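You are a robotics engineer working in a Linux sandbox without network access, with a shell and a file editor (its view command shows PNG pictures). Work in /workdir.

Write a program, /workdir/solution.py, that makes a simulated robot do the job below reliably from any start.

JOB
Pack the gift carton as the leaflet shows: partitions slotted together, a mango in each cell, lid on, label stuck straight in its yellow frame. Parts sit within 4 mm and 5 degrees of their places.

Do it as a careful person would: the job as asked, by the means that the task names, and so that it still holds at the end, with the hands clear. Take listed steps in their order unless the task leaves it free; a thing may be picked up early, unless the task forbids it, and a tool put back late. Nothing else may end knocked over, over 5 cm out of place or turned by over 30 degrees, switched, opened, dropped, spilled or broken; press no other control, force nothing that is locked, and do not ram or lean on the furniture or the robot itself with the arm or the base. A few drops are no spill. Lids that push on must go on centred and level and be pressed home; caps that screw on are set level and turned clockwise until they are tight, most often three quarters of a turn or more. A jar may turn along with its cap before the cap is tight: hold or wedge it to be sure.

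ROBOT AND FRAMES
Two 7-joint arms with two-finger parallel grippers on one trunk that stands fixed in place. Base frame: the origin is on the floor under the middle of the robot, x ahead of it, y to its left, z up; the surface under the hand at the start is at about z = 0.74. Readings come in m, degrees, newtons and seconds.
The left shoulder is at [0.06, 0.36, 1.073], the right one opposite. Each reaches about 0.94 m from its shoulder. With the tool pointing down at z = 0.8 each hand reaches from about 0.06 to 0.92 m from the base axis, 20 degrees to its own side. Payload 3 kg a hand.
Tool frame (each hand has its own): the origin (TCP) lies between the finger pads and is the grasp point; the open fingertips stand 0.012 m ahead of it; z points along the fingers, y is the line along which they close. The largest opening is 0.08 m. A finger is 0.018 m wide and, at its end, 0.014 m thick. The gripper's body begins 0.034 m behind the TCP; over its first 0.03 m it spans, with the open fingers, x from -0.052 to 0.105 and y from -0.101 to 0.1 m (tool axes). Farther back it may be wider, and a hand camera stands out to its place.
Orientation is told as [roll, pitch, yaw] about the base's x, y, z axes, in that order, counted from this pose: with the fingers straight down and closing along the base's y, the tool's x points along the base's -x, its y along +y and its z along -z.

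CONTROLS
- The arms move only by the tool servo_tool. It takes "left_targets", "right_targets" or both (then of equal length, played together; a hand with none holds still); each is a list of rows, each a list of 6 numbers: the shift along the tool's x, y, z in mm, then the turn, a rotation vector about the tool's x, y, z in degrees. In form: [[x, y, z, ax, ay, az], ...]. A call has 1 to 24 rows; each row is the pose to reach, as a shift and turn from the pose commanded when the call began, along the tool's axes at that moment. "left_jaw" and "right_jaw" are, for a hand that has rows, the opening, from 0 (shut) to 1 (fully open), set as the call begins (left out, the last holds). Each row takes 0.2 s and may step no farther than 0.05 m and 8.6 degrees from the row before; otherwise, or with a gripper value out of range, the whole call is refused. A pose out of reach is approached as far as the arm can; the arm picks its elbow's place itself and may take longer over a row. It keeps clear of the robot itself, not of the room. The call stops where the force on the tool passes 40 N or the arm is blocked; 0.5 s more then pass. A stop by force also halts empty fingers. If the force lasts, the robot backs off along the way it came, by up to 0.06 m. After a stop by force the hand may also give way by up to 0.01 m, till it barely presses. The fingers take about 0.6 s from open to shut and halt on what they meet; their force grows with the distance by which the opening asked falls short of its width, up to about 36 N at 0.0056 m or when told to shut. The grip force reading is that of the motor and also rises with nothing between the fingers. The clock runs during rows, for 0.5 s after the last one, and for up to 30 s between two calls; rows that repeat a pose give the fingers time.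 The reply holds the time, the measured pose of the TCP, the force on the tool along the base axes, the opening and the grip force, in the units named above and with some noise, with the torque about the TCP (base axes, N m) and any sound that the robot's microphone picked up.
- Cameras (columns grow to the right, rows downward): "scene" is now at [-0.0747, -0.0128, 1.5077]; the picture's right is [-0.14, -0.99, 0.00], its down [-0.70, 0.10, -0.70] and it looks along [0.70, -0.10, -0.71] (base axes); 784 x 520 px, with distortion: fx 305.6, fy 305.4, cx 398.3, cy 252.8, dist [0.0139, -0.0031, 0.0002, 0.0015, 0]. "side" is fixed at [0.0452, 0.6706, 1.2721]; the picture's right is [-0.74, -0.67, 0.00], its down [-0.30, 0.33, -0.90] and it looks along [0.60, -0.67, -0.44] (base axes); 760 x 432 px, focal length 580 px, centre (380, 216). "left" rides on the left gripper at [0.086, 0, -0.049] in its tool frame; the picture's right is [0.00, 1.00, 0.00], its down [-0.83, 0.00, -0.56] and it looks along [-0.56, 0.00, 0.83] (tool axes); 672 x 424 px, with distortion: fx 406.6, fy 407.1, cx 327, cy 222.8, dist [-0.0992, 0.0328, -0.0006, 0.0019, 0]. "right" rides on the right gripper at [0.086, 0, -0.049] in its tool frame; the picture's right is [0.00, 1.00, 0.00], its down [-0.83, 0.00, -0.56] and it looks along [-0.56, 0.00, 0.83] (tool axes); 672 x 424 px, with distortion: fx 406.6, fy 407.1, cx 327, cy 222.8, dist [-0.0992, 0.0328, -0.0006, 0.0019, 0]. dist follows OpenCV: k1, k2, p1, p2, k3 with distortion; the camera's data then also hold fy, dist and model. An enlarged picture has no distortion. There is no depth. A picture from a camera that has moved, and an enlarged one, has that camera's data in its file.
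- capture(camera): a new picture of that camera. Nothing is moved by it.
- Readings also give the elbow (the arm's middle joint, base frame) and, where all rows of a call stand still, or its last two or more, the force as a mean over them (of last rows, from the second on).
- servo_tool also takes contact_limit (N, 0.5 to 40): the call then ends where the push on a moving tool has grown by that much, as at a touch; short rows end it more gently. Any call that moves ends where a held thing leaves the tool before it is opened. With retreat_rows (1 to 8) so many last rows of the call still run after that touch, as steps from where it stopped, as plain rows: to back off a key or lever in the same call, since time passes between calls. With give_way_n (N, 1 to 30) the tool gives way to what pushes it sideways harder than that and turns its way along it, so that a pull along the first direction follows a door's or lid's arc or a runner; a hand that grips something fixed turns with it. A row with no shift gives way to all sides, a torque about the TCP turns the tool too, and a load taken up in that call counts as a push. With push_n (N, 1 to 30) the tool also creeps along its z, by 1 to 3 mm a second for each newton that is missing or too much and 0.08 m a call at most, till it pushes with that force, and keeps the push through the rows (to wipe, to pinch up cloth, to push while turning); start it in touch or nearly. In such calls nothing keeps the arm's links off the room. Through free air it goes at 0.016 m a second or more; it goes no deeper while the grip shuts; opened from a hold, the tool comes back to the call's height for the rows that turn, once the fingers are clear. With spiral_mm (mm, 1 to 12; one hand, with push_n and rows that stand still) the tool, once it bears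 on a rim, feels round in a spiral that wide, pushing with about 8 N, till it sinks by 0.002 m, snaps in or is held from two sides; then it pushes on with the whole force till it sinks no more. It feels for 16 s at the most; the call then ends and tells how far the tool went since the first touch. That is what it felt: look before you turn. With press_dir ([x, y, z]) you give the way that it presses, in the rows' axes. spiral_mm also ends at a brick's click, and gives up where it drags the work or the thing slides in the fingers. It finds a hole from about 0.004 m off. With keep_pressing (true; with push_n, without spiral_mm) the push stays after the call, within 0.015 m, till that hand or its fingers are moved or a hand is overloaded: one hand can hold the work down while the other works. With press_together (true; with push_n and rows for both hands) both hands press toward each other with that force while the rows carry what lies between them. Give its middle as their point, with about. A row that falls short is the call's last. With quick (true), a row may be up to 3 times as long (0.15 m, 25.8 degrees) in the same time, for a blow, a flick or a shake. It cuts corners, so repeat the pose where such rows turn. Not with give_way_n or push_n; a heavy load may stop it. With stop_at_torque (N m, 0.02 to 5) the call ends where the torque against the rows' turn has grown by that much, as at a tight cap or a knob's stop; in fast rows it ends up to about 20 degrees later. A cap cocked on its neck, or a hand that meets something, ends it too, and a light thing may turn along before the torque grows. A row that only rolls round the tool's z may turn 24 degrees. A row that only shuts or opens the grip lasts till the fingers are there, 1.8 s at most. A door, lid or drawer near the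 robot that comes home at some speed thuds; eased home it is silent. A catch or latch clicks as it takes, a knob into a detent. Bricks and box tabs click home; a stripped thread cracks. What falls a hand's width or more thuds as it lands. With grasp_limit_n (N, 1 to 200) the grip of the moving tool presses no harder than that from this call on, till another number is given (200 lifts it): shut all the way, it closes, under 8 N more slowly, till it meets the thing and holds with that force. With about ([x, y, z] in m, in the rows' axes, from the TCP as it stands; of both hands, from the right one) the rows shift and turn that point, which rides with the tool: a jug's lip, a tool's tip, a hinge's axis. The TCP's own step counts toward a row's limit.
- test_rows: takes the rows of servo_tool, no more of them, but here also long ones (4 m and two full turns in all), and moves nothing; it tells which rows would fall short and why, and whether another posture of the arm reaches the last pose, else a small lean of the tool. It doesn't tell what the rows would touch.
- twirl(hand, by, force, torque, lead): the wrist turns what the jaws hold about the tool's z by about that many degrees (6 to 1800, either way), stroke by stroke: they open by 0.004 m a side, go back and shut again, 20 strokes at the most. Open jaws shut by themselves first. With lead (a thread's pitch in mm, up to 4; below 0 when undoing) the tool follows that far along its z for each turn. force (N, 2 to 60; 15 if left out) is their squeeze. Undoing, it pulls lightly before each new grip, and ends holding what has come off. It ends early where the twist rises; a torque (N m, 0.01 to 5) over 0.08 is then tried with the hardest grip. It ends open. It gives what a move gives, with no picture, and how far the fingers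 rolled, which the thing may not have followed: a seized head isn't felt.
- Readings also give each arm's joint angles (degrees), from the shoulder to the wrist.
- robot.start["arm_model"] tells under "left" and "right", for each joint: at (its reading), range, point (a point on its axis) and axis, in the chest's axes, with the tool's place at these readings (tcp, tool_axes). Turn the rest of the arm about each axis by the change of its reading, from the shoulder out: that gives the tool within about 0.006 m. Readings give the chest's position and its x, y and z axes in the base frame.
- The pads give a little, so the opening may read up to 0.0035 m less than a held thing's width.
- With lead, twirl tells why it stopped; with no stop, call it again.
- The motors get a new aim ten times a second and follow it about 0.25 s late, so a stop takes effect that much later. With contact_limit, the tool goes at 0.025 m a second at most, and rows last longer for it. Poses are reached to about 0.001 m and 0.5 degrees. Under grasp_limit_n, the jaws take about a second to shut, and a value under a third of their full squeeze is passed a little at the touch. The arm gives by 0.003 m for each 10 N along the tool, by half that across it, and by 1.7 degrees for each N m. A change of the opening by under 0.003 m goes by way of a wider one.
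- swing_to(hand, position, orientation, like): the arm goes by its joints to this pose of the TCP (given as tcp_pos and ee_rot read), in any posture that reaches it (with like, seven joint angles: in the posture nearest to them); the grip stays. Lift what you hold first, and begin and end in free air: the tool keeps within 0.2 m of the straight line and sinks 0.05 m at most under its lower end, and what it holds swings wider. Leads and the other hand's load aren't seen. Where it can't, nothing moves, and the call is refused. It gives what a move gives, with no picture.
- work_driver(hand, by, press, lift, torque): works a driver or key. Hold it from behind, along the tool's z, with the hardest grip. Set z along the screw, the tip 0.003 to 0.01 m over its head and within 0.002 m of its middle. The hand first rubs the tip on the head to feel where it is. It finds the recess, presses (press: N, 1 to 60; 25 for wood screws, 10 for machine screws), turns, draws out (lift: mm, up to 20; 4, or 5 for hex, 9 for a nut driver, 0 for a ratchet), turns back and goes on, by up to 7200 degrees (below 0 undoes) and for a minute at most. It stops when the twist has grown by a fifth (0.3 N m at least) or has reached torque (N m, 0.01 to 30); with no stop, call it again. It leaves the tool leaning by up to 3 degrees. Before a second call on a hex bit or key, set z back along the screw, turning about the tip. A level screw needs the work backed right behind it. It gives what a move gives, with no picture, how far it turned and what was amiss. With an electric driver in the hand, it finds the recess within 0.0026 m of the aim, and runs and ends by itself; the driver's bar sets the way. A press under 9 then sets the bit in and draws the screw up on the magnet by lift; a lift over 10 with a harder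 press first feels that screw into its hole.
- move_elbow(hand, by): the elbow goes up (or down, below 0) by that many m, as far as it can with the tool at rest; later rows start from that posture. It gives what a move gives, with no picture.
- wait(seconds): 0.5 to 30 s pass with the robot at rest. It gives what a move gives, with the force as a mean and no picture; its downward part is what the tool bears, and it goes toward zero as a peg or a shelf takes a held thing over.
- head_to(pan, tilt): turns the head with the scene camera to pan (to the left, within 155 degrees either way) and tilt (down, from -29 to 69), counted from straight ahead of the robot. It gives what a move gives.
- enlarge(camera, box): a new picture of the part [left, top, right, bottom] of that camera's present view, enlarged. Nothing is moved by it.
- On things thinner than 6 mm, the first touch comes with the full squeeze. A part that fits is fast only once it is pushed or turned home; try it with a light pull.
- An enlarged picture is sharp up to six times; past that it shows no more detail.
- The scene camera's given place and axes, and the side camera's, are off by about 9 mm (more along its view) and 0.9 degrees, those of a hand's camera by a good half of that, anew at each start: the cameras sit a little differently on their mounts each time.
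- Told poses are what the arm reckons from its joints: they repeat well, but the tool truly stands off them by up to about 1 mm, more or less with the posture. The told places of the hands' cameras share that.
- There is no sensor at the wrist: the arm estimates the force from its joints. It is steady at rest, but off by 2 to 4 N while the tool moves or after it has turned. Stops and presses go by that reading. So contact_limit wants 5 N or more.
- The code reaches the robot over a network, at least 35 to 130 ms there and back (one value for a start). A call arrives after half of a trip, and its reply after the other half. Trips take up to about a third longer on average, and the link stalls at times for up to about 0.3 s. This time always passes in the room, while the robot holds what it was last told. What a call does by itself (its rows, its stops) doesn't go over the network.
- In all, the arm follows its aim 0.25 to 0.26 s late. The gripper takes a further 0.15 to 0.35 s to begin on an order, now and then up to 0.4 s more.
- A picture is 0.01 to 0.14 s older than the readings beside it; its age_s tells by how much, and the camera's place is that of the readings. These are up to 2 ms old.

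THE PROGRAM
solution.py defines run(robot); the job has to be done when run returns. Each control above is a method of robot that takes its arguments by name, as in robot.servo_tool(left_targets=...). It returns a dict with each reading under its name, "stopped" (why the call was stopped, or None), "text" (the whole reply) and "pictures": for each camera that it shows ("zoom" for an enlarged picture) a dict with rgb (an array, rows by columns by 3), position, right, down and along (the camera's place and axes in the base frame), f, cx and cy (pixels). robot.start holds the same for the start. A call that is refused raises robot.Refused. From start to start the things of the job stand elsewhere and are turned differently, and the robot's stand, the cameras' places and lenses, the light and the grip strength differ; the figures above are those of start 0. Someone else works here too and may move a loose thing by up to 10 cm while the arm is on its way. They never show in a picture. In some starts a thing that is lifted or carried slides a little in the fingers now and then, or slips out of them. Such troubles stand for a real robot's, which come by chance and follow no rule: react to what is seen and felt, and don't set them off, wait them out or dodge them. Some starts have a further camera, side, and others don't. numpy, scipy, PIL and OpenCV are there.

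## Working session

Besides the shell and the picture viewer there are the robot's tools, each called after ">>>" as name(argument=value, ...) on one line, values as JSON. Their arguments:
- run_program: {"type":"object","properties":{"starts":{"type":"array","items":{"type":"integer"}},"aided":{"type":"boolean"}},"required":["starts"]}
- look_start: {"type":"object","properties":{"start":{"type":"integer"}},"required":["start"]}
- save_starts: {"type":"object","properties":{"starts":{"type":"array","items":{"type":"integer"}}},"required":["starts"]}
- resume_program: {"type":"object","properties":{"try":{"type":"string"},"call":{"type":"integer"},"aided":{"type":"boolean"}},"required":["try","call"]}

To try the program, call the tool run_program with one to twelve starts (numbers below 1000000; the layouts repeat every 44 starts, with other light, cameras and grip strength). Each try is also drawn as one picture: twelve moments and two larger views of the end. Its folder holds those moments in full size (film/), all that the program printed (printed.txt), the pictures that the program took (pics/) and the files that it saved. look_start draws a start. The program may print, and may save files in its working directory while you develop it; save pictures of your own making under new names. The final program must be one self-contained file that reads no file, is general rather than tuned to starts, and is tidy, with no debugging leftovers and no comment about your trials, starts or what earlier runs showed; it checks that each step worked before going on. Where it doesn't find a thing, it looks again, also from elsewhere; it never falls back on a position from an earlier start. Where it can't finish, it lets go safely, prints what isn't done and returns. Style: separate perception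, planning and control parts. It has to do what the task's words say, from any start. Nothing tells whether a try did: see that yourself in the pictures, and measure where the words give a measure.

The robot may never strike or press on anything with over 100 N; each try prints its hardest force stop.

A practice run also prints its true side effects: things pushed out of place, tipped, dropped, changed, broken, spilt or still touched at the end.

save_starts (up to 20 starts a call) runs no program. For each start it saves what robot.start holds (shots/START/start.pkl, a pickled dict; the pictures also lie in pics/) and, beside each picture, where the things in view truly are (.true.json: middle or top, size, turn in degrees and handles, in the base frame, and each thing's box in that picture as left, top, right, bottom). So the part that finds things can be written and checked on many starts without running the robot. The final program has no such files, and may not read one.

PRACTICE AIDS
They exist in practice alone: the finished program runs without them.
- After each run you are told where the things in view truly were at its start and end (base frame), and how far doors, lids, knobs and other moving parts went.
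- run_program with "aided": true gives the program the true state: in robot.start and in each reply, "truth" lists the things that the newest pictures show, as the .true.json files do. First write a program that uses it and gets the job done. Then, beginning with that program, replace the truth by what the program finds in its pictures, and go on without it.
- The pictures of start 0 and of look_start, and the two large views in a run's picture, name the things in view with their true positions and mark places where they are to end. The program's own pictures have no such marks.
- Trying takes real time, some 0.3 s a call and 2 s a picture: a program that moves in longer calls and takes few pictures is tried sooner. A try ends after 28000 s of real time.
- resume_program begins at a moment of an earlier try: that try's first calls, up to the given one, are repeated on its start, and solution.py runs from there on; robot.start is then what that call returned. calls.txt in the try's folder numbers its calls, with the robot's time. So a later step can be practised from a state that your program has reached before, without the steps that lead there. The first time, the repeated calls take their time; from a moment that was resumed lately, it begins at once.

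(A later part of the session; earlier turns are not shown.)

```bash
cd /workdir && ls -la . src dev && wc -l src/*.py && cat build.sh
```

```text
.:
total 112
drwxr-xr-x  8 agent agent  4096 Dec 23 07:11 .
drwxr-xr-x 22 root  root   4096 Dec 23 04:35 ..
-rwxr-xr-x  1 agent agent   275 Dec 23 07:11 build.sh
drwxr-xr-x  2 agent agent  4096 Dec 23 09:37 dev
-rwxr-xr-x  1 agent agent   281 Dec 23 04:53 last.sh
-rw-r--r--  1 agent agent   691 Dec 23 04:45 mont.py
drwxr-xr-x  2 agent agent  4096 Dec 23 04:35 pics
drwxr-xr-x 67 agent agent  4096 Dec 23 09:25 runs
drwxr-xr-x 42 agent agent  4096 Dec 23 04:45 shots
-rw-r--r--  1 agent agent 66345 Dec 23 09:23 solution.py
drwxr-xr-x  2 agent agent  4096 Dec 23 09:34 src
drwxr-xr-x  3 agent agent  4096 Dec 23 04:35 start0

dev:
total 136
drwxr-xr-x 2 agent agent  4096 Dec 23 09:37 .
drwxr-xr-x 8 agent agent  4096 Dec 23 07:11 ..
-rw-r--r-- 1 agent agent  1525 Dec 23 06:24 ana.py
-rw-r--r-- 1 agent agent  3247 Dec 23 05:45 base.py
-rw-r--r-- 1 agent agent  1063 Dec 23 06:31 data.py
-rw-r--r-- 1 agent agent  2231 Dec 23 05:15 e1.py
-rw-r--r-- 1 agent agent  2993 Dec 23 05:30 e2.py
-rw-r--r-- 1 agent agent   888 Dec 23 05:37 e3.py
-rw-r--r-- 1 agent agent  1051 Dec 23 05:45 e4.py
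-rw-r--r-- 1 agent agent   847 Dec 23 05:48 e5.py
-rw-r--r-- 1 agent agent 10915 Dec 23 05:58 e6.py
-rw-r--r-- 1 agent agent   322 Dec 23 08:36 ed.py
-rw-r--r-- 1 agent agent   713 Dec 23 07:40 lib.py
-rw-r--r-- 1 agent agent  1498 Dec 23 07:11 log.py
-rw-r--r-- 1 agent agent  1981 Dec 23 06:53 mounts.pkl
-rw-r--r-- 1 agent agent   912 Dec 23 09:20 sl.py
-rw-r--r-- 1 agent agent  1152 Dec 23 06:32 t1.py
-rw-r--r-- 1 agent agent  1234 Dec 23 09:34 t10.py
-rw-r--r-- 1 agent agent  1140 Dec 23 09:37 t11.py
-rw-r--r-- 1 agent agent   690 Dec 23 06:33 t2.py
-rw-r--r-- 1 agent agent  1083 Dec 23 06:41 t3.py
-rw-r--r-- 1 agent agent   551 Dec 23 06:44 t4.py
-rw-r--r-- 1 agent agent   729 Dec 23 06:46 t5.py
-rw-r--r-- 1 agent agent   881 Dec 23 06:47 t6.py
-rw-r--r-- 1 agent agent  1565 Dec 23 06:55 t7.py
-rw-r--r-- 1 agent agent  1136 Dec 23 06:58 t8.py
-rw-r--r-- 1 agent agent   724 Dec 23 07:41 t9.py
-rw-r--r-- 1 agent agent   333 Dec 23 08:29 v_label.py
-rw-r--r-- 1 agent agent  1479 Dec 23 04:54 vis.py
-rw-r--r-- 1 agent agent   996 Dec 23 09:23 x_drop.py
-rw-r--r-- 1 agent agent   416 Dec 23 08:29 x_label.py
-rw-r--r-- 1 agent agent   325 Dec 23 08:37 x_square.py

src:
total 92
drwxr-xr-x 2 agent agent  4096 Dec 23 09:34 .
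drwxr-xr-x 8 agent agent  4096 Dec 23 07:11 ..
-rw-r--r-- 1 agent agent  3820 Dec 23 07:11 a_head.py
-rw-r--r-- 1 agent agent 12866 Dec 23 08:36 b_vision.py
-rw-r--r-- 1 agent agent  5659 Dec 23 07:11 c_mango.py
-rw-r--r-- 1 agent agent  4021 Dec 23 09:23 d_partition.py
-rw-r--r-- 1 agent agent  8890 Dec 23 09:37 d_stray.py
-rw-r--r-- 1 agent agent  2247 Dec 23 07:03 e_lid.py
-rw-r--r-- 1 agent agent 10085 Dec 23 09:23 g_plan.py
-rw-r--r-- 1 agent agent 24228 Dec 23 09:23 h_control.py
  116 src/a_head.py
  255 src/b_vision.py
  111 src/c_mango.py
   72 src/d_partition.py
  151 src/d_stray.py
   39 src/e_lid.py
  228 src/g_plan.py
  494 src/h_control.py
 1466 total
#!/bin/bash
# usage: build.sh            -> final;  build.sh dev [extra.py] -> with logging
cd /workdir; cat src/*.py > solution.py
if [ "$1" = dev ]; then cat dev/log.py $2 >> solution.py; fi
python -c "import ast;ast.parse(open('solution.py').read())" && wc -l solution.py
```

```bash
cd /workdir && cat src/a_head.py src/b_vision.py
```

```text
"""Packs the gift carton: partitions, six mangoes, lid, label.

The file has four parts: the measures of the things, perception (pictures in, poses out),
planning (poses in, tool poses out) and control (the only part that talks to the robot).
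Lengths are in metres and angles in degrees unless a name says otherwise.
"""
import copy
import itertools
import math
from typing import NamedTuple

import cv2
import numpy as np
from scipy import ndimage
from scipy.optimize import least_squares
from scipy.spatial.transform import Rotation

# ======================================================================================
# Measures of the things and of the robot
# ======================================================================================

TABLE_Z = 0.740
BOARD_Z = 0.748

CARTON_SIZE = (0.252, 0.237)    # outer rim; x runs along the two-slot partition
RIM_Z = 0.810
FLOOR_Z = 0.752
CELLS = [(x, y) for x in (0.083, 0.0, -0.083) for y in (-0.058, 0.058)]

TWO_SLOT, ONE_SLOT = 0.244, 0.229    # lengths of the partitions
PARTITION_HEIGHT = 0.052
PARTITION_THICKNESS = 0.003
SLOT_OFFSET = 0.0415            # of each slot from the middle of the two-slot partition

MANGO_SIZE = (0.098, 0.055)
MANGO_RISE = 0.025              # of its middle over what it lies on
MANGO_CENTROID = 0.003          # from its middle toward the stem

LID_SIZE = (0.261, 0.246)       # x runs from the frame to the handle, y along the handle
LID_DEPTH = 0.029
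CLOSED_Z = 0.813                # the lid's top when it is home
HANDLE_RISE = 0.016             # of the grip on the handle over the lid's top
FRAME_SIZE = (0.0588, 0.0848)   # middle of the yellow line
FRAME_OFFSET = -0.066           # along the lid's x

LABEL_SIZE = (0.044, 0.070)     # x points to the red band, y to the overhanging tab
LABEL_Z = 0.8085                # on its stand

FINGERTIP = 0.012               # ahead of the TCP
FULL_OPENING = 0.08
CAMERA_IN_TOOL = np.array([0.086, 0.0, -0.049])
SHOULDERS = {"left": np.array([0.06, 0.36, 1.073]), "right": np.array([0.06, -0.36, 1.073])}

X, Y, UP = np.eye(3)
RED, GREEN, BLUE = range(3)


def turn(vector):
    """Rotation matrix for a rotation vector in degrees."""
    return Rotation.from_rotvec(np.array(vector, float), degrees=True).as_matrix()


def wrap(angle, period=360.0):
    return (angle + period / 2) % period - period / 2


def unit(vector):
    return vector / np.linalg.norm(vector, axis=-1, keepdims=True)


def at_height(point, z):
    return np.array([point[0], point[1], z])


def apart(first, second):
    """Horizontal distance between two points."""
    return math.hypot(first[0] - second[0], first[1] - second[1])


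class Pose(NamedTuple):
    """A place and its axes (columns)."""
    at: np.ndarray
    axes: np.ndarray

    @classmethod
    def level(cls, at, yaw=0.0):
        return cls(np.array(at, float), turn(UP * yaw))

    @property
    def yaw(self):
        return math.degrees(math.atan2(self.axes[1, 0], self.axes[0, 0]))

    @property
    def tilt(self):
        return math.degrees(math.acos(min(1.0, abs(self.axes[2, 2]))))

    def point(self, local):
        return self.at + np.asarray(local, float) @ self.axes.T

    def local(self, point):
        return (np.asarray(point, float) - self.at) @ self.axes

    def then(self, other):
        return Pose(self.point(other.at), self.axes @ other.axes)

    def inverse(self):
        return Pose(self.local(np.zeros(3)), self.axes.T)

    def shifted(self, offset):
        return Pose(self.at + offset, self.axes)

    def nudged(self, change, pivot=np.zeros(3)):
        """Moved by change[:3] (mm) and turned by change[3:] (degrees) about pivot, all in its own frame."""
        axes = turn(change[3:])
        return self.then(Pose(np.asarray(change[:3], float) / 1000 + pivot - axes @ pivot, axes))


# ======================================================================================
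# Perception: pictures, edges and rectangles
# ======================================================================================

class View:
    """A picture and its camera; mount (mm, degrees) corrects the camera's told place."""

    def __init__(self, picture, mount=np.zeros(6)):
        self.rgb = np.asarray(picture["rgb"], np.float32)
        left, _, right = np.linalg.svd(
            np.array([picture["right"], picture["down"], picture["along"]], float).T)
        self.told = Pose(np.array(picture["position"], float), left @ right)
        self.camera = self.told.nudged(mount)
        self.focal = np.array([picture["f"], picture.get("fy", picture["f"])], float)
        self.centre = np.array([picture["cx"], picture["cy"]], float)
        self.distortion = np.array(picture.get("dist", np.zeros(5)), float)

    def mounted(self, mount):
        other = copy.copy(self)
        other.camera = self.told.nudged(mount)
        return other

    def project(self, points):
        """Pixels of base-frame points; those far outside the view land off the picture."""
        local = self.camera.local(points)
        x, y = np.moveaxis(np.clip(local[..., :2] / np.maximum(local[..., 2:], 1e-4), -1.2, 1.2), -1, 0)
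        k1, k2, p1, p2, k3 = self.distortion
        r2 = x * x + y * y
        radial = 1 + r2 * (k1 + r2 * (k2 + r2 * k3))
        bent = np.stack([x * radial + 2 * p1 * x * y + p2 * (r2 + 2 * x * x),
                         y * radial + 2 * p2 * x * y + p1 * (r2 + 2 * y * y)], -1)
        return bent * self.focal + self.centre

    def on_level(self, point, z):
        """Where the line of sight through a point meets the height z."""
        sight = point - self.camera.at
        return self.camera.at + sight * (z - self.camera.at[2]) / sight[2]

    def overhead(self, image, pose, half, cell):
        """The image redrawn on the pose's xy plane (rows along x); unseen cells are NaN."""
        xs, ys = (cell * np.arange(-round(h / cell), round(h / cell) + 1) for h in half)
        grid = np.stack([*np.meshgrid(xs, ys, indexing="ij"), np.zeros((len(xs), len(ys)))], -1)
        return sample(image, self.project(pose.point(grid)))

    @property
    def red(self):
        """Card and paper are much redder than the green print and the dark board."""
        return np.ascontiguousarray(self.rgb[..., RED])


def sample(image, pixels):
    pixels = pixels.astype(np.float32)
    return cv2.remap(image, pixels[..., 0], pixels[..., 1], cv2.INTER_LINEAR,
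                     borderMode=cv2.BORDER_CONSTANT, borderValue=(math.nan,) * 3)


class Outline(NamedTuple):
    """Points on a thing's straight edges, in its own frame.

    With no line_width the edges are steps, brighter inside than outside; else they are
    the middles of bright lines of that width.
    """
    points: np.ndarray
    along: np.ndarray
    outward: np.ndarray
    line_width: float = 0.0
    channel: int = RED

    @classmethod
    def of(cls, edges, spacing, line_width=0.0, channel=RED):
        """From (start, end, outward) triples."""
        rows = []
        for start, end, outward in np.array(edges, float):
            count = max(3, round(np.linalg.norm(end - start) / spacing))
            rows += [(start + (end - start) * share, unit(end - start), outward)
                     for share in np.linspace(0, 1, count + 2)[1:-1]]
        return cls(*np.moveaxis(np.array(rows), 1, 0), line_width, channel)

    @classmethod
    def rectangle(cls, size, spacing, line_width=0.0, middle=(0.0, 0.0, 0.0)):
        half = np.array([*size, 0.0]) / 2
        return cls.of([(middle + (out - side) * half, middle + (out + side) * half, out)
                       for out, side in ((X, Y), (-X, Y), (Y, X), (-Y, X))], spacing, line_width)

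    def only(self, keep):
        return self._replace(points=self.points[keep], along=self.along[keep], outward=self.outward[keep])


def trace_edges(view, outline, pose, reach):
    """Looks for the outline within reach pixels of where the pose puts it.

    Returns the pixels found, the edges' normals there, and masks of the points that are
    in the picture and of those at which an edge shows.
    """
    pixels = view.project(pose.point(outline.points))
    along = unit(view.project(pose.point(outline.points + 0.0005 * outline.along)) - pixels + 1e-9)
    normals = along[:, ::-1] * [1, -1]
    per_mm = np.sum((view.project(pose.point(outline.points + 0.001 * outline.outward)) - pixels) * normals, 1)
    normals *= np.where(per_mm < 0, -1, 1)[:, None]
    blur = max(1.0, 400 * outline.line_width * np.median(np.abs(per_mm)))
    steps = np.arange(-2 * round(reach + 3 * blur), 2 * round(reach + 3 * blur) + 1) / 2
    strip = pixels[:, None] + normals[:, None] * steps[:, None]
    image = np.ascontiguousarray(view.rgb[..., outline.channel])
    profile = np.mean([sample(image, strip + k * along[:, None]) for k in (-2, -1, 0, 1, 2)], 0)
    in_view = np.isfinite(profile).all(1)
    profile = np.nan_to_num(profile)
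    order = 2 if outline.line_width else 1
    response = -ndimage.gaussian_filter1d(profile, 2 * blur, order=order, mode="nearest") * (2 * blur) ** order
    best = np.argmax(response * np.clip(1.5 - np.abs(steps) / reach, 0, 1) * (np.abs(steps) <= reach), 1)
    best = np.clip(best, 1, len(steps) - 2)
    before, peak, after = (response[np.arange(len(best)), best + k] for k in (-1, 0, 1))
    shows = in_view & (peak >= np.maximum(before, after)) & (peak > 0.6 + 0.03 * profile.mean(1))
    offsets = steps[best] + 0.25 * (after - before) / np.maximum(2 * peak - before - after, 1e-6)
    return pixels + normals * offsets[:, None], normals, in_view, shows


def fit_edges(arrange, spread, reaches=(8, 4, 2)):
    """Finds the change of parameters that best lays outlines on the edges in pictures.

    arrange(change) lists (view, outline, pose) triples; spread is each parameter's prior
    uncertainty, 0 for a fixed one. Returns the change and, for each triple, the share of
    its visible points that lie on an edge.
    """
    spread = np.array(spread, float)
    free = spread > 0

    def expand(values):
        change = np.zeros(len(spread))
        change[free] = values[:-1]
        return change

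    def misses(values, traces):
        # The last value is how far blur makes bright things swell, in pixels.
        return [np.sum((view.project(pose.point(outline.points)) - found) * normals, 1)[shows]
                + (0.0 if outline.line_width else values[-1])
                for (view, outline, pose), (found, normals, _, shows) in zip(arrange(expand(values)), traces)]

    def costs(values, traces, scale):
        miss = np.concatenate(misses(values, traces)) / scale
        return np.r_[np.sign(miss) * np.sqrt(np.log1p(miss ** 2)), values / np.r_[spread[free], 0.15]]

    values = np.zeros(free.sum() + 1)
    for reach in reaches:
        traces = [trace_edges(*triple, reach) for triple in arrange(expand(values))]
        values = least_squares(costs, values, args=(traces, reach / 4), max_nfev=20).x
    support = [np.sum(np.abs(miss) < 1.0) / max(trace[2].sum(), len(trace[2]) / 3)
               for miss, trace in zip(misses(values, traces), traces)]
    return expand(values), support


def fit_pose(views, outline, pose, spread, reaches=(8, 4, 2)):
    """The pose refined on the views, and its support in the worst of them."""
    change, support = fit_edges(lambda change: [(view, outline, pose.nudged(change)) for view in views],
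                                spread, reaches)
    return pose.nudged(change), min(support)


def find_rectangle(view, image, size, near, radius, yaws, cell, contrast, thin=0.0):
    """Searches the level of near, within radius, for a rectangle brighter than its surround.

    thin (0 to 1) is how much it counts that the border is also brighter than the inside.
    Returns the best pose and a score from 0 to 1.
    """
    half = np.round(np.array(size) / 2 / cell).astype(int)
    span = radius + math.hypot(*size) / 2
    blur = max(0.6, 0.35 * cell * view.focal[0] / np.linalg.norm(near - view.camera.at))
    top = view.overhead(cv2.GaussianBlur(image, (0, 0), blur), Pose.level(near), (span, span), cell)
    middle = len(top) // 2
    steps = np.arange(len(top)) - middle
    within = np.hypot(*np.meshgrid(steps, steps)) * cell <= radius
    best = (0.0, Pose.level(near))
    for yaw in yaws:
        turned = cv2.warpAffine(top, cv2.getRotationMatrix2D((middle, middle), -yaw, 1), top.shape,
                                borderValue=math.nan)
        score = np.zeros_like(turned)
        for axis, side in itertools.product((0, 1), (1, -1)):
            outer, inner = (ndimage.uniform_filter1d(np.nan_to_num(turned - np.roll(turned, shift, axis)),
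                                                     5, 1 - axis) / contrast for shift in (-2 * side, 2 * side))
            edge = (1 - thin) * np.clip(outer, 0, 1) + thin * np.clip(np.minimum(outer, inner), 0, 1)
            edge = ndimage.maximum_filter1d(edge, 3, axis)
            edge = ndimage.uniform_filter1d(edge, 2 * half[1 - axis] + 1, 1 - axis)
            score += np.roll(np.sqrt(np.maximum(edge, 0)), -side * half[axis], axis) / 4
        score = cv2.blur(score, (3, 3)) ** 2 * within
        row, column = np.unravel_index(np.argmax(score), score.shape)
        if score[row, column] > best[0]:
            place = Pose.level(near, yaw).point([(row - middle) * cell, (column - middle) * cell, 0])
            best = (float(score[row, column]), Pose.level(place, yaw))
    return best[1], best[0]


# ======================================================================================
# Perception: the things
# ======================================================================================

RIM = Outline.rectangle(CARTON_SIZE, 0.006)
FRAME = Outline.rectangle(FRAME_SIZE, 0.003, 0.002, FRAME_OFFSET * X)
LABEL = Outline.rectangle(LABEL_SIZE, 0.002)
LABEL_CLEAR_OF_STAND = LABEL.only((LABEL.points[:, 1] > 0.014) | (LABEL.outward[:, 0] > 0))
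ON_LEVEL = (10, 10, 0, 0, 0, 5)     # spread of a pose that can only slide and turn on its level


def find_carton(view, near, radius=0.15, calibrated=True):
    """Pose of the rim's middle, or None."""
    fits = []
    for error in (0.0,) if calibrated else (0.0, -0.007, 0.007, -0.014, 0.014):
        rough, _ = find_rectangle(view, np.log(view.red + 10), np.subtract(CARTON_SIZE, 0.003),
                                  at_height(near, RIM_Z + error), radius, np.arange(-45, 45, 1.5), 0.002, 0.25, 0.7)
        fits.append(fit_pose([view], RIM, rough, ON_LEVEL if calibrated else (10, 10, 8, 1, 1, 5)))
        if fits[-1][1] > 0.9:
            break
    pose, support = max(fits, key=lambda fit: fit[1])
    return pose if support > 0.7 else None


def recheck_carton(view, carton):
    """Follows the carton from where it was last seen; None if it is not in this view."""
    pose, support = fit_pose([view], RIM, carton, ON_LEVEL)
    return pose if support > 0.65 else find_carton(view, carton.at)


def carton_stays(view, carton):
    """Whether a close view shows both a long and a short piece of the rim where the pose has them."""
    found, normals, _, shows = trace_edges(view, RIM, carton, 12)
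    points = carton.point(RIM.points)
    misses = np.abs(np.sum((view.project(points) - found) * normals, 1))
    close = shows & (misses * view.camera.local(points)[:, 2] / view.focal[0] < 0.0012)
    return all(np.sum(close & (RIM.outward[:, axis] != 0)) >= 7 for axis in (0, 1))


def calibrate_mount(views):
    """The hand camera's true mount and the carton's pose, from (view, rough carton pose) pairs at several yaws.

    One view may be left out; None if the others still disagree.
    """
    choices = [views, *itertools.combinations(views, len(views) - 1)]
    return next(filter(None, (fit_mount(choice) for choice in choices if len(choice) >= 4)), None)


def fit_mount(views):
    start = Pose.level(at_height(np.mean([pose.at for _, pose in views], 0), RIM_Z), views[0][1].yaw)
    seen = [view.project(pose.point(RIM.points)) for view, pose in views]
    spread = np.r_[[6] * 3, [0.8] * 3, ON_LEVEL]

    def arrange(change):
        return [(view.mounted(change[:6]), RIM, start.nudged(change[6:])) for view, _ in views]

    def costs(scaled):
        return np.concatenate([scaled] + [(view.project(pose.point(RIM.points)) - pixels)[::10].ravel()
                                          for (view, _, pose), pixels in zip(arrange(scaled * spread), seen)])

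    rough = least_squares(costs, np.zeros(12), loss="soft_l1").x * spread
    change, support = fit_edges(lambda change: arrange(rough + change), spread, (4, 2, 2))
    change += rough
    return (change[:6], start.nudged(change[6:])) if min(support) > 0.6 else None
```

```bash
cd /workdir && cat src/c_mango.py src/d_partition.py src/d_stray.py src/e_lid.py
```

```text
def is_grey(colours):
    return colours.min(-1) > 0.76 * colours.max(-1)


def is_orange(colours):
    red, green, blue = np.moveaxis(colours, -1, 0)
    return (green - blue > 0.33 * red) & (green < 0.96 * red) & (red > 50)


def find_mangoes(view, near, radius, z=BOARD_Z + MANGO_RISE):
    """Rough poses of the mangoes within radius: a white net with an orange tip beside it."""
    cell = 0.002
    origin = Pose.level(at_height(near, z))
    top = np.nan_to_num(view.overhead(view.rgb, origin, (radius + 0.06,) * 2, cell / 2))
    palest = top.min(-1) + 1
    filled = ndimage.grey_closing(palest, 9)
    white = is_grey(top) & (palest > 0.62 * ndimage.maximum_filter(palest, 61))
    fruit = is_orange(top)
    net, holes, tip = (ndimage.uniform_filter(image.astype(np.float32), size)[::2, ::2] for image, size in
                       ((white, 41), (palest < 0.8 * filled, 31), (fruit, 11)))
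    net = ndimage.gaussian_filter(net, 3) * np.clip(holes / 0.1, 0, 1)
    body = ndimage.uniform_filter(ndimage.grey_closing(white | fruit, 7).astype(np.float32), 7)[::2, ::2]
    yaws = np.arange(0, 180, 10)
    scores = []
    for yaw in yaws:
        def at(image, along, across):
            shift = turn(UP * yaw)[:2, :2] @ [along, across] / cell
            return np.roll(image, -np.round(shift).astype(int), (0, 1))

        tips = [np.maximum(at(tip, side * 0.037, 0), at(tip, side * 0.045, 0)) for side in (1, -1)]
        inside = np.mean([at(body, x, y) for x in (-0.018, 0.018) for y in (-0.018, 0.018)], 0)
        beside = np.mean([at(body, x, y) for x in (-0.018, 0.018) for y in (-0.038, 0.038)], 0)
        scores.append(net * (0.7 * np.maximum(*tips) + 0.3 * np.minimum(*tips)) * inside * (1 - beside))
    scores = ndimage.uniform_filter(np.array(scores), 3, mode="wrap")
    best = scores.max(0)
    found = []
    for row, column in np.argwhere((best > 0.3) & (best == ndimage.maximum_filter(best, 37))):
        offset = np.array([row - len(best) // 2, column - len(best) // 2, 0]) * cell
        if np.linalg.norm(offset) <= radius:
            found.append(Pose.level(origin.point(offset), yaws[np.argmax(scores[:, row, column])]))
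    return found


def outline_mango(view, rough):
    """Centroid of a mango seen from about above, x toward its fat stem end; None if no whole outline shows."""
    cell = 0.0005
    angles = np.radians(np.arange(0, 360, 5))
    rays = np.stack([np.cos(angles), np.sin(angles), 0 * angles], 1)
    radii = 1 / np.linalg.norm(rays[:, :2] / MANGO_SIZE * 2, axis=1)
    pose = rough
    for reach in (0.014, 0.009, 0.007):
        top = view.overhead(view.red, pose, (0.07, 0.05), cell)
        unseen = np.isnan(top)
        top = np.where(unseen, np.nan, np.log(ndimage.grey_closing(np.nan_to_num(top), 9) + 20))
        steps = np.arange(-reach, reach, cell)
        strip = rays[:, None, :2] * (radii[:, None] + steps)[..., None] / cell + np.array(top.shape) // 2
        drop = -ndimage.gaussian_filter1d(np.nan_to_num(np.gradient(sample(top, strip[..., ::-1]), axis=1)), 1.5)
        edge = smoothest_path(np.minimum(drop, 0.1), 0.006)
        border = rays * (radii + steps[edge])[:, None]
        moments = cv2.moments(border[:, :2].astype(np.float32) * 1000)
        middle = np.array([moments["m10"], moments["m01"], 0]) / moments["m00"]
        yaw = math.degrees(math.atan2(2 * moments["mu11"], moments["mu20"] - moments["mu02"])) / 2
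        pose = pose.nudged([*middle, 0, 0, yaw])
    size = np.ptp(border[:, :2], axis=0) / MANGO_SIZE
    if np.mean(drop[np.arange(len(edge)), edge] > 0.015) < 0.85 or not np.all(np.abs(size - 1.05) < 0.2):
        return None
    return pose if moments["nu30"] < 0 else pose.nudged([0, 0, 0, 0, 0, 180])


def smoothest_path(gain, cost):
    """For each row of a closed ring, the column that gains most less cost for each step aside."""
    columns = np.arange(gain.shape[1])
    aside = cost * np.abs(columns[:, None] - columns)
    total, sources = np.zeros(len(columns)), []
    for row in np.tile(gain, (3, 1)):
        sources.append(np.argmax(total - aside, 1))
        total = row + np.max(total - aside, 1)
    path = [np.argmax(total)]
    for source in sources[:0:-1]:
        path.append(source[path[-1]])
    return np.array(path[::-1][len(gain):2 * len(gain)])


def cross_sights(views, points):
    """Where two views' lines of sight through their points cross, and by how much they miss."""
    ways = [unit(point - view.camera.at) for view, point in zip(views, points)]
    lengths = np.linalg.lstsq(np.transpose([ways[0], -ways[1]]), points[1] - points[0], rcond=None)[0]
    first, second = (point + length * way for point, length, way in zip(points, lengths, ways))
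    return (first + second) / 2, np.linalg.norm(first - second)


def holds_mango(view, cell):
    """Whether a net shows at the top of a cell."""
    top = view.overhead(view.rgb, cell.shifted(UP * (0.8 * MANGO_RISE)), (0.016, 0.022), 0.001)
    return is_grey(np.nan_to_num(top)).mean() > 0.5


def covers_walls(view, walls):
    """The middle of whatever net or fruit lies across the given top edges, or None."""
    colours = np.nan_to_num(sample(view.rgb, view.project(walls[None])))[0]
    covered = is_grey(colours) & (colours[:, BLUE] > 1.15 * np.median(colours[:, BLUE]))
    return walls[covered].mean(0) if covered.sum() >= 8 else None


def is_bare(view, spot, half):
    """Whether nothing lies on the patch of table round spot."""
    top = view.overhead(cv2.blur(np.log(view.rgb + 20), (3, 3)), spot, half, 0.002)
    steps = [np.abs(np.diff(top, axis=axis)).max(-1) for axis in (0, 1)]
    return all(np.mean(step < 0.1) > 0.99 for step in steps)


def partition_corner(length):
    """The edge between a standing partition's top and the end face that its x points to."""
    x, y = length / 2, PARTITION_THICKNESS / 2
    return Outline.of([((x, -y / 2, 0), (x, y / 2, 0), X)], 0.0003, channel=BLUE)


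def partition_top(length):
    x, y = length / 2, PARTITION_THICKNESS / 2
    return Outline.of([((-x, side * y, 0), (x, side * y, 0), side * Y) for side in (1, -1)], 0.006)


def find_partitions(view, near, radius, yaw, z=BOARD_Z + PARTITION_HEIGHT):
    """(pose of the top's middle, length) of each partition that stands within radius, about along yaw."""
    cell = 0.0007
    half = (radius + TWO_SLOT / 2, radius)
    origins = [Pose.level(at_height(near, z), yaw + change) for change in np.arange(-6, 6.1, 0.5)]
    scores = []
    for origin in origins:
        top = ndimage.uniform_filter(np.log(np.nan_to_num(view.overhead(view.red, origin, half, cell)) + 10), (5, 2))
        ridge = np.clip((top - np.maximum(np.roll(top, 5, 1), np.roll(top, -5, 1))) / 0.3, -0.5, 1)
        scores.append(ndimage.uniform_filter(ridge, (round(ONE_SLOT / cell), 2), mode="constant"))
    scores = np.array(scores)
    found = []
    while scores.max() > 0.7:
        index, row, column = np.unravel_index(np.argmax(scores), scores.shape)
        scores[:, :, max(0, column - 20):column + 20] = 0
        pose = origins[index].then(Pose.level(np.array([row, column, 0]) * cell - [*half, 0]))
        if pose.local(view.camera.at)[0] < 0:
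            pose = pose.nudged([0, 0, 0, 0, 0, 180])
        pose, _ = fit_pose([view], partition_top(ONE_SLOT), pose, (0, 2, 0, 0, 0, 1), (3, 2))
        colours = np.nan_to_num(view.overhead(view.rgb, pose, (0.15, cell), cell)).mean(1) + 1
        red, _, blue = np.median(colours, 0)
        line = colours[:, RED] / red
        rise = ndimage.gaussian_filter1d(line, 1.5, order=1)[:100]
        far_end = np.argmax(rise)
        notches = 1 - line / ndimage.grey_closing(line, 15)
        slots = [far_end + round((TWO_SLOT / 2 + side * SLOT_OFFSET) / cell) for side in (1, -1)]
        length = TWO_SLOT if min(notches[slot - 6:slot + 7].max() for slot in slots) > 0.12 else ONE_SLOT
        if rise[far_end] > 0.03 and 0.4 < blue / red < 0.85:
            found.append((pose.then(Pose.level(X * (far_end * cell - 0.15 + length / 2))), length))
    return found


def refine_partition(view, pose, length):
    """The standing partition seen from above its gripped end; None if it is not there."""
    pose, support = fit_pose([view], partition_top(length), pose, (0, 3, 0, 0, 0, 1), (12, 6, 3))
    return locate_corner(view, pose, length) if support > 0.45 else None


def locate_corner(view, pose, length, sideways=0.0, reach=20):
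    """The pose slid along its x (and up to sideways mm across) to where the corner shows, or None."""
    fits = [fit_pose([view], partition_corner(length), pose.nudged([0, across, 0, 0, 0, 0]),
                     (8, 0, 0, 0, 0, 0), (reach, 4)) for across in np.arange(-sideways, sideways + 0.1, 0.5)]
    best = max(support for _, support in fits)
    good = [fit for fit, support in fits if support == best]
    return good[len(good) // 2] if best > 0.5 else None


def stands_at(view, seat, length):
    """Whether the view shows a partition's top edge at its seat in the carton."""
    line = Outline.of([(-0.45 * length * X, 0.45 * length * X, Y)], 0.004, PARTITION_THICKNESS)
    pose, support = fit_pose([view], line, seat, (0, 2, 0, 0, 0, 1), (4, 2))
    return support > 0.6 and np.abs(seat.local(pose.point(line.points))[:, 1]).max() < 0.003


def corner_shows(view, pose, length):
    """Whether the colour steps, one way or the other, within 3 mm of where the pose has the corner."""
    line = view.overhead(np.log(view.rgb + 10), pose.then(Pose.level(X * length / 2)), (0.006, 0.0006), 0.0001)
    sharp, soft = (ndimage.gaussian_filter1d(np.nan_to_num(line).mean(1), blur, 0, order=1) for blur in (3, 15))
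    return np.linalg.norm(sharp - soft, axis=1)[30:-30].max() > 0.012


def straight_edges(view):
    """Lines of sight through both ends of each long straight edge in the picture."""
    lens = np.array([[view.focal[0], 0, view.centre[0]], [0, view.focal[1], view.centre[1]], [0, 0, 1]])
    light = cv2.undistort(np.sqrt(view.red / view.red.max()) * 255, lens, view.distortion)
    ends = cv2.createLineSegmentDetector(quant=1.0).detect(light.astype(np.uint8))[0]
    ends = np.zeros((0, 2, 2)) if ends is None else ends.reshape(-1, 2, 2)
    ends = ends[np.linalg.norm(ends[:, 0] - ends[:, 1], axis=1) > 45]
    return np.dstack([(ends - view.centre) / view.focal, np.ones(ends.shape[:2])]) @ view.camera.axes.T


def edges_in_space(views):
    """End points of the edges, not too steep and low over the table, that two of the views may share."""
    found = []
    for pair in itertools.combinations([(view.camera.at, straight_edges(view)) for view in views], 2):
        (eye, sights), (other_eye, other_sights) = pair
        sights, other_sights = np.broadcast_arrays(sights[:, None], other_sights[None])
        plane, other_plane = (unit(np.cross(s[..., 0, :], s[..., 1, :])) for s in (sights, other_sights))
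        way = np.cross(plane, other_plane)
        ends = np.concatenate([
            a + s * ((p @ (b - a))[..., None] / np.einsum("...ij,...j->...i", s, p))[..., None]
            for a, b, s, p in ((eye, other_eye, sights, other_plane), (other_eye, eye, other_sights, plane))], 2)
        along = np.einsum("...ij,...j->...i", ends, unit(way))
        shared = (np.minimum(along[..., :2].max(-1), along[..., 2:].max(-1))
                  - np.maximum(along[..., :2].min(-1), along[..., 2:].min(-1)))
        keep = ((np.linalg.norm(way, axis=-1) > 0.15) & (np.abs(unit(way)[..., 2]) < 0.6) & (shared > 0.04)
                & (np.ptp(along, axis=-1) < TWO_SLOT + 0.01)
                & np.all((ends[..., 2] > TABLE_Z - 0.004) & (ends[..., 2] < RIM_Z + 0.07), -1))
        found += [points[[np.argmin(order), np.argmax(order)]] for points, order in zip(ends[keep], along[keep])]
    return np.reshape(found, (-1, 2, 3))


class EdgeEvidence:
    """How well lines in space lie on edges, of either sense, in several views; known lines count for nothing."""

    def __init__(self, views, known=()):
        self.views, self.tensors = views, []
        for view in views:
            light = cv2.GaussianBlur(np.log(view.rgb + 15), (0, 0), 0.9)
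            down, right = np.gradient(light, axis=(0, 1))
            unknown = np.ones(view.red.shape, np.uint8)
            for start, end in known:
                cv2.polylines(unknown, [np.round(view.project(np.linspace(start, end, 12))).astype(np.int32)], False, 0, 8)
            products = [(a * b).mean(-1) * unknown for a, b in ((right, right), (right, down), (down, down))]
            self.tensors.append(cv2.GaussianBlur(np.dstack(products), (0, 0), 1.3))

    def support(self, starts, ends, count):
        """From 0 to 1 for each line."""
        points = starts[:, None] + (ends - starts)[:, None] * np.linspace(0.02, 0.98, count)[:, None]
        scores = []
        for view, tensor in zip(self.views, self.tensors):
            pixels = view.project(points)
            x, y = np.moveaxis(unit(np.gradient(pixels, axis=1) + 1e-9), -1, 0)
            xx, xy, yy = np.moveaxis(sample(tensor, pixels), -1, 0)
            across, along = y * y * xx - 2 * x * y * xy + x * x * yy, x * x * xx + 2 * x * y * xy + y * y * yy
            step = np.maximum(np.sqrt(np.abs(across)) - 1.5 * np.sqrt(np.abs(along)), 0)
            scores.append(np.nan_to_num(step / (step + 0.015), nan=0.25))
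        return np.mean(scores, (0, 2))

    def of_cards(self, middles, axes, length):
        """The support of each card's four edges; its x runs along it and its z across."""
        along, across = axes[..., 0] * length / 2, axes[..., 2] * PARTITION_HEIGHT / 2
        long, short = ([self.support(middles + side * out - half, middles + side * out + half, count)
                        for side in (1, -1)] for out, half, count in ((across, along, 24), (along, across, 6)))
        return 0.6 * np.sqrt(np.prod(long, 0)) + 0.2 * np.sum(short, 0)


def cards_on_edge(edge, length):
    """Middles and axes of the cards, rolled every way, that have this piece of line in a long edge."""
    along = unit(edge[1] - edge[0])
    level = unit(np.cross(UP, along))
    spare = max(0.0, length - np.linalg.norm(edge[1] - edge[0])) / 2
    rolls, shifts = (grid.reshape(-1, 1) for grid in np.meshgrid(
        np.radians(np.arange(0, 360, 6)), np.linspace(-spare, spare, 2 * math.ceil(spare / 0.012) + 1)))
    across = np.cos(rolls) * level + np.sin(rolls) * np.cross(along, level)
    axes = np.stack([np.broadcast_to(along, across.shape), np.cross(across, along), across], -1)
    return edge.mean(0) + shifts * along + across * PARTITION_HEIGHT / 2, axes


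def settle_card(evidence, middle, axes, length):
    """Shakes the card, less and less, toward the best support; returns its middle's pose and that support."""
    random = np.random.default_rng(0)
    for size in np.geomspace(1, 0.15, 10):
        changes = random.normal(size=(150, 6)) * size * [0.004, 0.001, 0.001, 3, 0.6, 0.6]
        scores = evidence.of_cards(middle + changes[:, :3] @ axes.T, axes @ turn(changes[:, 3:]), length)
        change = changes[np.argsort(scores)[-8:]].mean(0)
        middle, axes = middle + axes @ change[:3], axes @ turn(change[3:])
    return Pose(middle, axes), evidence.of_cards(middle[None], axes[None], length)[0]


def lies_on(edges, lines, tolerance):
    """For each edge, whether both its ends are that close to one of the lines."""
    gaps = np.linalg.norm(np.cross(edges[:, None] - lines[None, :, :1], unit(lines[:, 1:] - lines[:, :1])), axis=-1)
    return (gaps.max(-1) < tolerance).any(1)


def long_edges(top, length):
    return top.point([[[x * length / 2, 0, z] for x in (-1, 1)] for z in (0, -PARTITION_HEIGHT)])


def plain_card_share(views, top, length):
    """How much of a partition's face shows as plain brown card, in the views that face it."""
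    face = top.point([[[x, 0, -z] for x in np.linspace(-0.45, 0.45, 16) * length] for z in (0.012, 0.026, 0.04)])
    shares, weights = [], []
    for view in views:
        colours = sample(cv2.blur(view.rgb, (3, 3)), view.project(face)).reshape(-1, 3) + 1
        colours = colours[np.isfinite(colours[:, RED])]
        if len(colours):
            red, green, blue = colours.T
            brown = (blue < 0.8 * red) & (green < 0.97 * red) & (green > 0.5 * red) & (green - blue < 0.4 * red)
            shares.append(np.mean(brown & (np.abs(np.log(red / np.median(red))) < 0.25)))
            weights.append(len(colours) * unit(top.local(view.camera.at))[1] ** 2)
    return np.average(shares, weights=weights) if shares else 0.0


def slot_support(evidence, top, length):
    """How well the slots show where a partition of that length has them."""
    places, rise = ((-SLOT_OFFSET, SLOT_OFFSET), -0.014) if length == TWO_SLOT else ((0.0,), -0.038)
    flanks = np.array([[x + side * 0.002, 0, rise] for x in places for side in (1, -1)])
    return max(evidence.support(*(top.point(flanks + [shift, 0, z]) for z in (-0.009, 0.009)), 6).mean()
               for shift in np.linspace(-0.004, 0.004, 9))


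def find_loose_partitions(views, known):
    """(pose of the top's middle, length) of each partition that is not on the known lines, however it lies."""
    evidence, edges = EdgeEvidence(views, known), edges_in_space(views)
    support = evidence.support(edges[:, 0], edges[:, 1], 16) if len(edges) else np.zeros(0)
    edges = edges[np.argsort(-support)][:np.sum(support > 0.4)]
    guesses = []
    while len(edges):
        middles, axes = cards_on_edge(edges[0], ONE_SLOT)
        scores = evidence.of_cards(middles, axes, ONE_SLOT)
        for best in np.argsort(-scores)[:20:4]:
            top = Pose(middles[best], axes[best]).then(Pose.level(UP * PARTITION_HEIGHT / 2))
            guesses.append((scores[best] * plain_card_share(views, top, ONE_SLOT), middles[best], axes[best]))
        edges = edges[~lies_on(edges, edges[:1], 0.003)]
    found, tried = [], []
    for score, middle, axes in sorted(guesses, key=lambda guess: -guess[0]):
        if score < 0.25 or len(tried) == 6:
            break
        if any(np.linalg.norm(middle - other) < 0.015 for other in tried):
            continue
        tried.append(middle)
        for length in (ONE_SLOT, TWO_SLOT):
            card, outline = settle_card(evidence, middle, axes, length)
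            tops = [card.nudged([0, 0, 0, flip, 0, 0]).then(Pose.level(UP * PARTITION_HEIGHT / 2)) for flip in (0, 180)]
            slots = [slot_support(evidence, top, length) for top in tops]
            top = tops[np.argmax(slots)]
            found.append((outline, plain_card_share(views, top, length), max(slots), min(slots), top, length))
    return found


def find_lid(view, near, radius, z=BOARD_Z + LID_DEPTH):
    """Pose of the middle of the lid's top, by its yellow frame and band; None if not seen."""
    frame, score = find_rectangle(view, ndimage.maximum_filter(np.log(view.red + 20), 2), FRAME_SIZE,
                                  at_height(near, z), radius, np.arange(0, 180, 4), 0.002, 0.25, 1.0)
    both = [frame.nudged([0, 0, 0, 0, 0, flip]).then(Pose.level(-FRAME_OFFSET * X)) for flip in (0, 180)]
    band = [[0.006 - LID_SIZE[0] / 2, y, 0] for y in np.linspace(-0.11, 0.11, 45) if abs(y) > 0.06]
    lights = [sample(view.red, view.project(lid.point([band]))) for lid in both]
    if score < 0.3 or any(np.isnan(light).all() for light in lights):
        return None
    lid = both[np.argmax([np.nanmedian(light) for light in lights])]
    lid, support = fit_pose([view], FRAME, lid, (10, 10, 15, 3, 3, 5), (6, 3, 2))
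    return lid if support > 0.8 else None


def refine_lid(view, lid):
    lid, support = fit_pose([view], FRAME, lid, (10, 10, 10, 3, 3, 5), (12, 6, 3, 2))
    return lid if support > 0.75 else None


def locate_held_lid(view, lid):
    """The lid in the fingers, where it can only have slid or tipped along the pads; None if unclear."""
    lid, support = fit_pose([view], FRAME, lid, (0.7, 5, 3, 3, 0.7, 0.5), (25, 12, 6, 3))
    return lid if support > 0.5 else None


def find_label(view, near, radius, z, outline):
    """Pose of the label lying flat at the height z; None if not seen."""
    label, score = find_rectangle(view, ndimage.grey_closing(np.log(view.red + 20), 9), np.subtract(LABEL_SIZE, 0.002),
                                  at_height(near, z), radius, np.arange(0, 180, 3), 0.001, 0.3)
    ends = [np.median(np.nan_to_num(view.overhead(view.rgb, label.then(Pose.level(X * side * 0.016)),
                                                  (0.003, 0.03), 0.001)), (0, 1)) + 1 for side in (1, -1)]
    redness = [1 - end[GREEN] / end[RED] for end in ends]
    if score < 0.3 or max(redness) < 0.35 or min(redness) > 0.2:
        return None
    label = label.nudged([0, 0, 0, 0, 0, 180 * np.argmax(redness)])
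    label, support = fit_pose([view], outline, label, (5, 5, 0, 0, 0, 3), (10, 5, 2))
    return label if support > 0.6 else None
```

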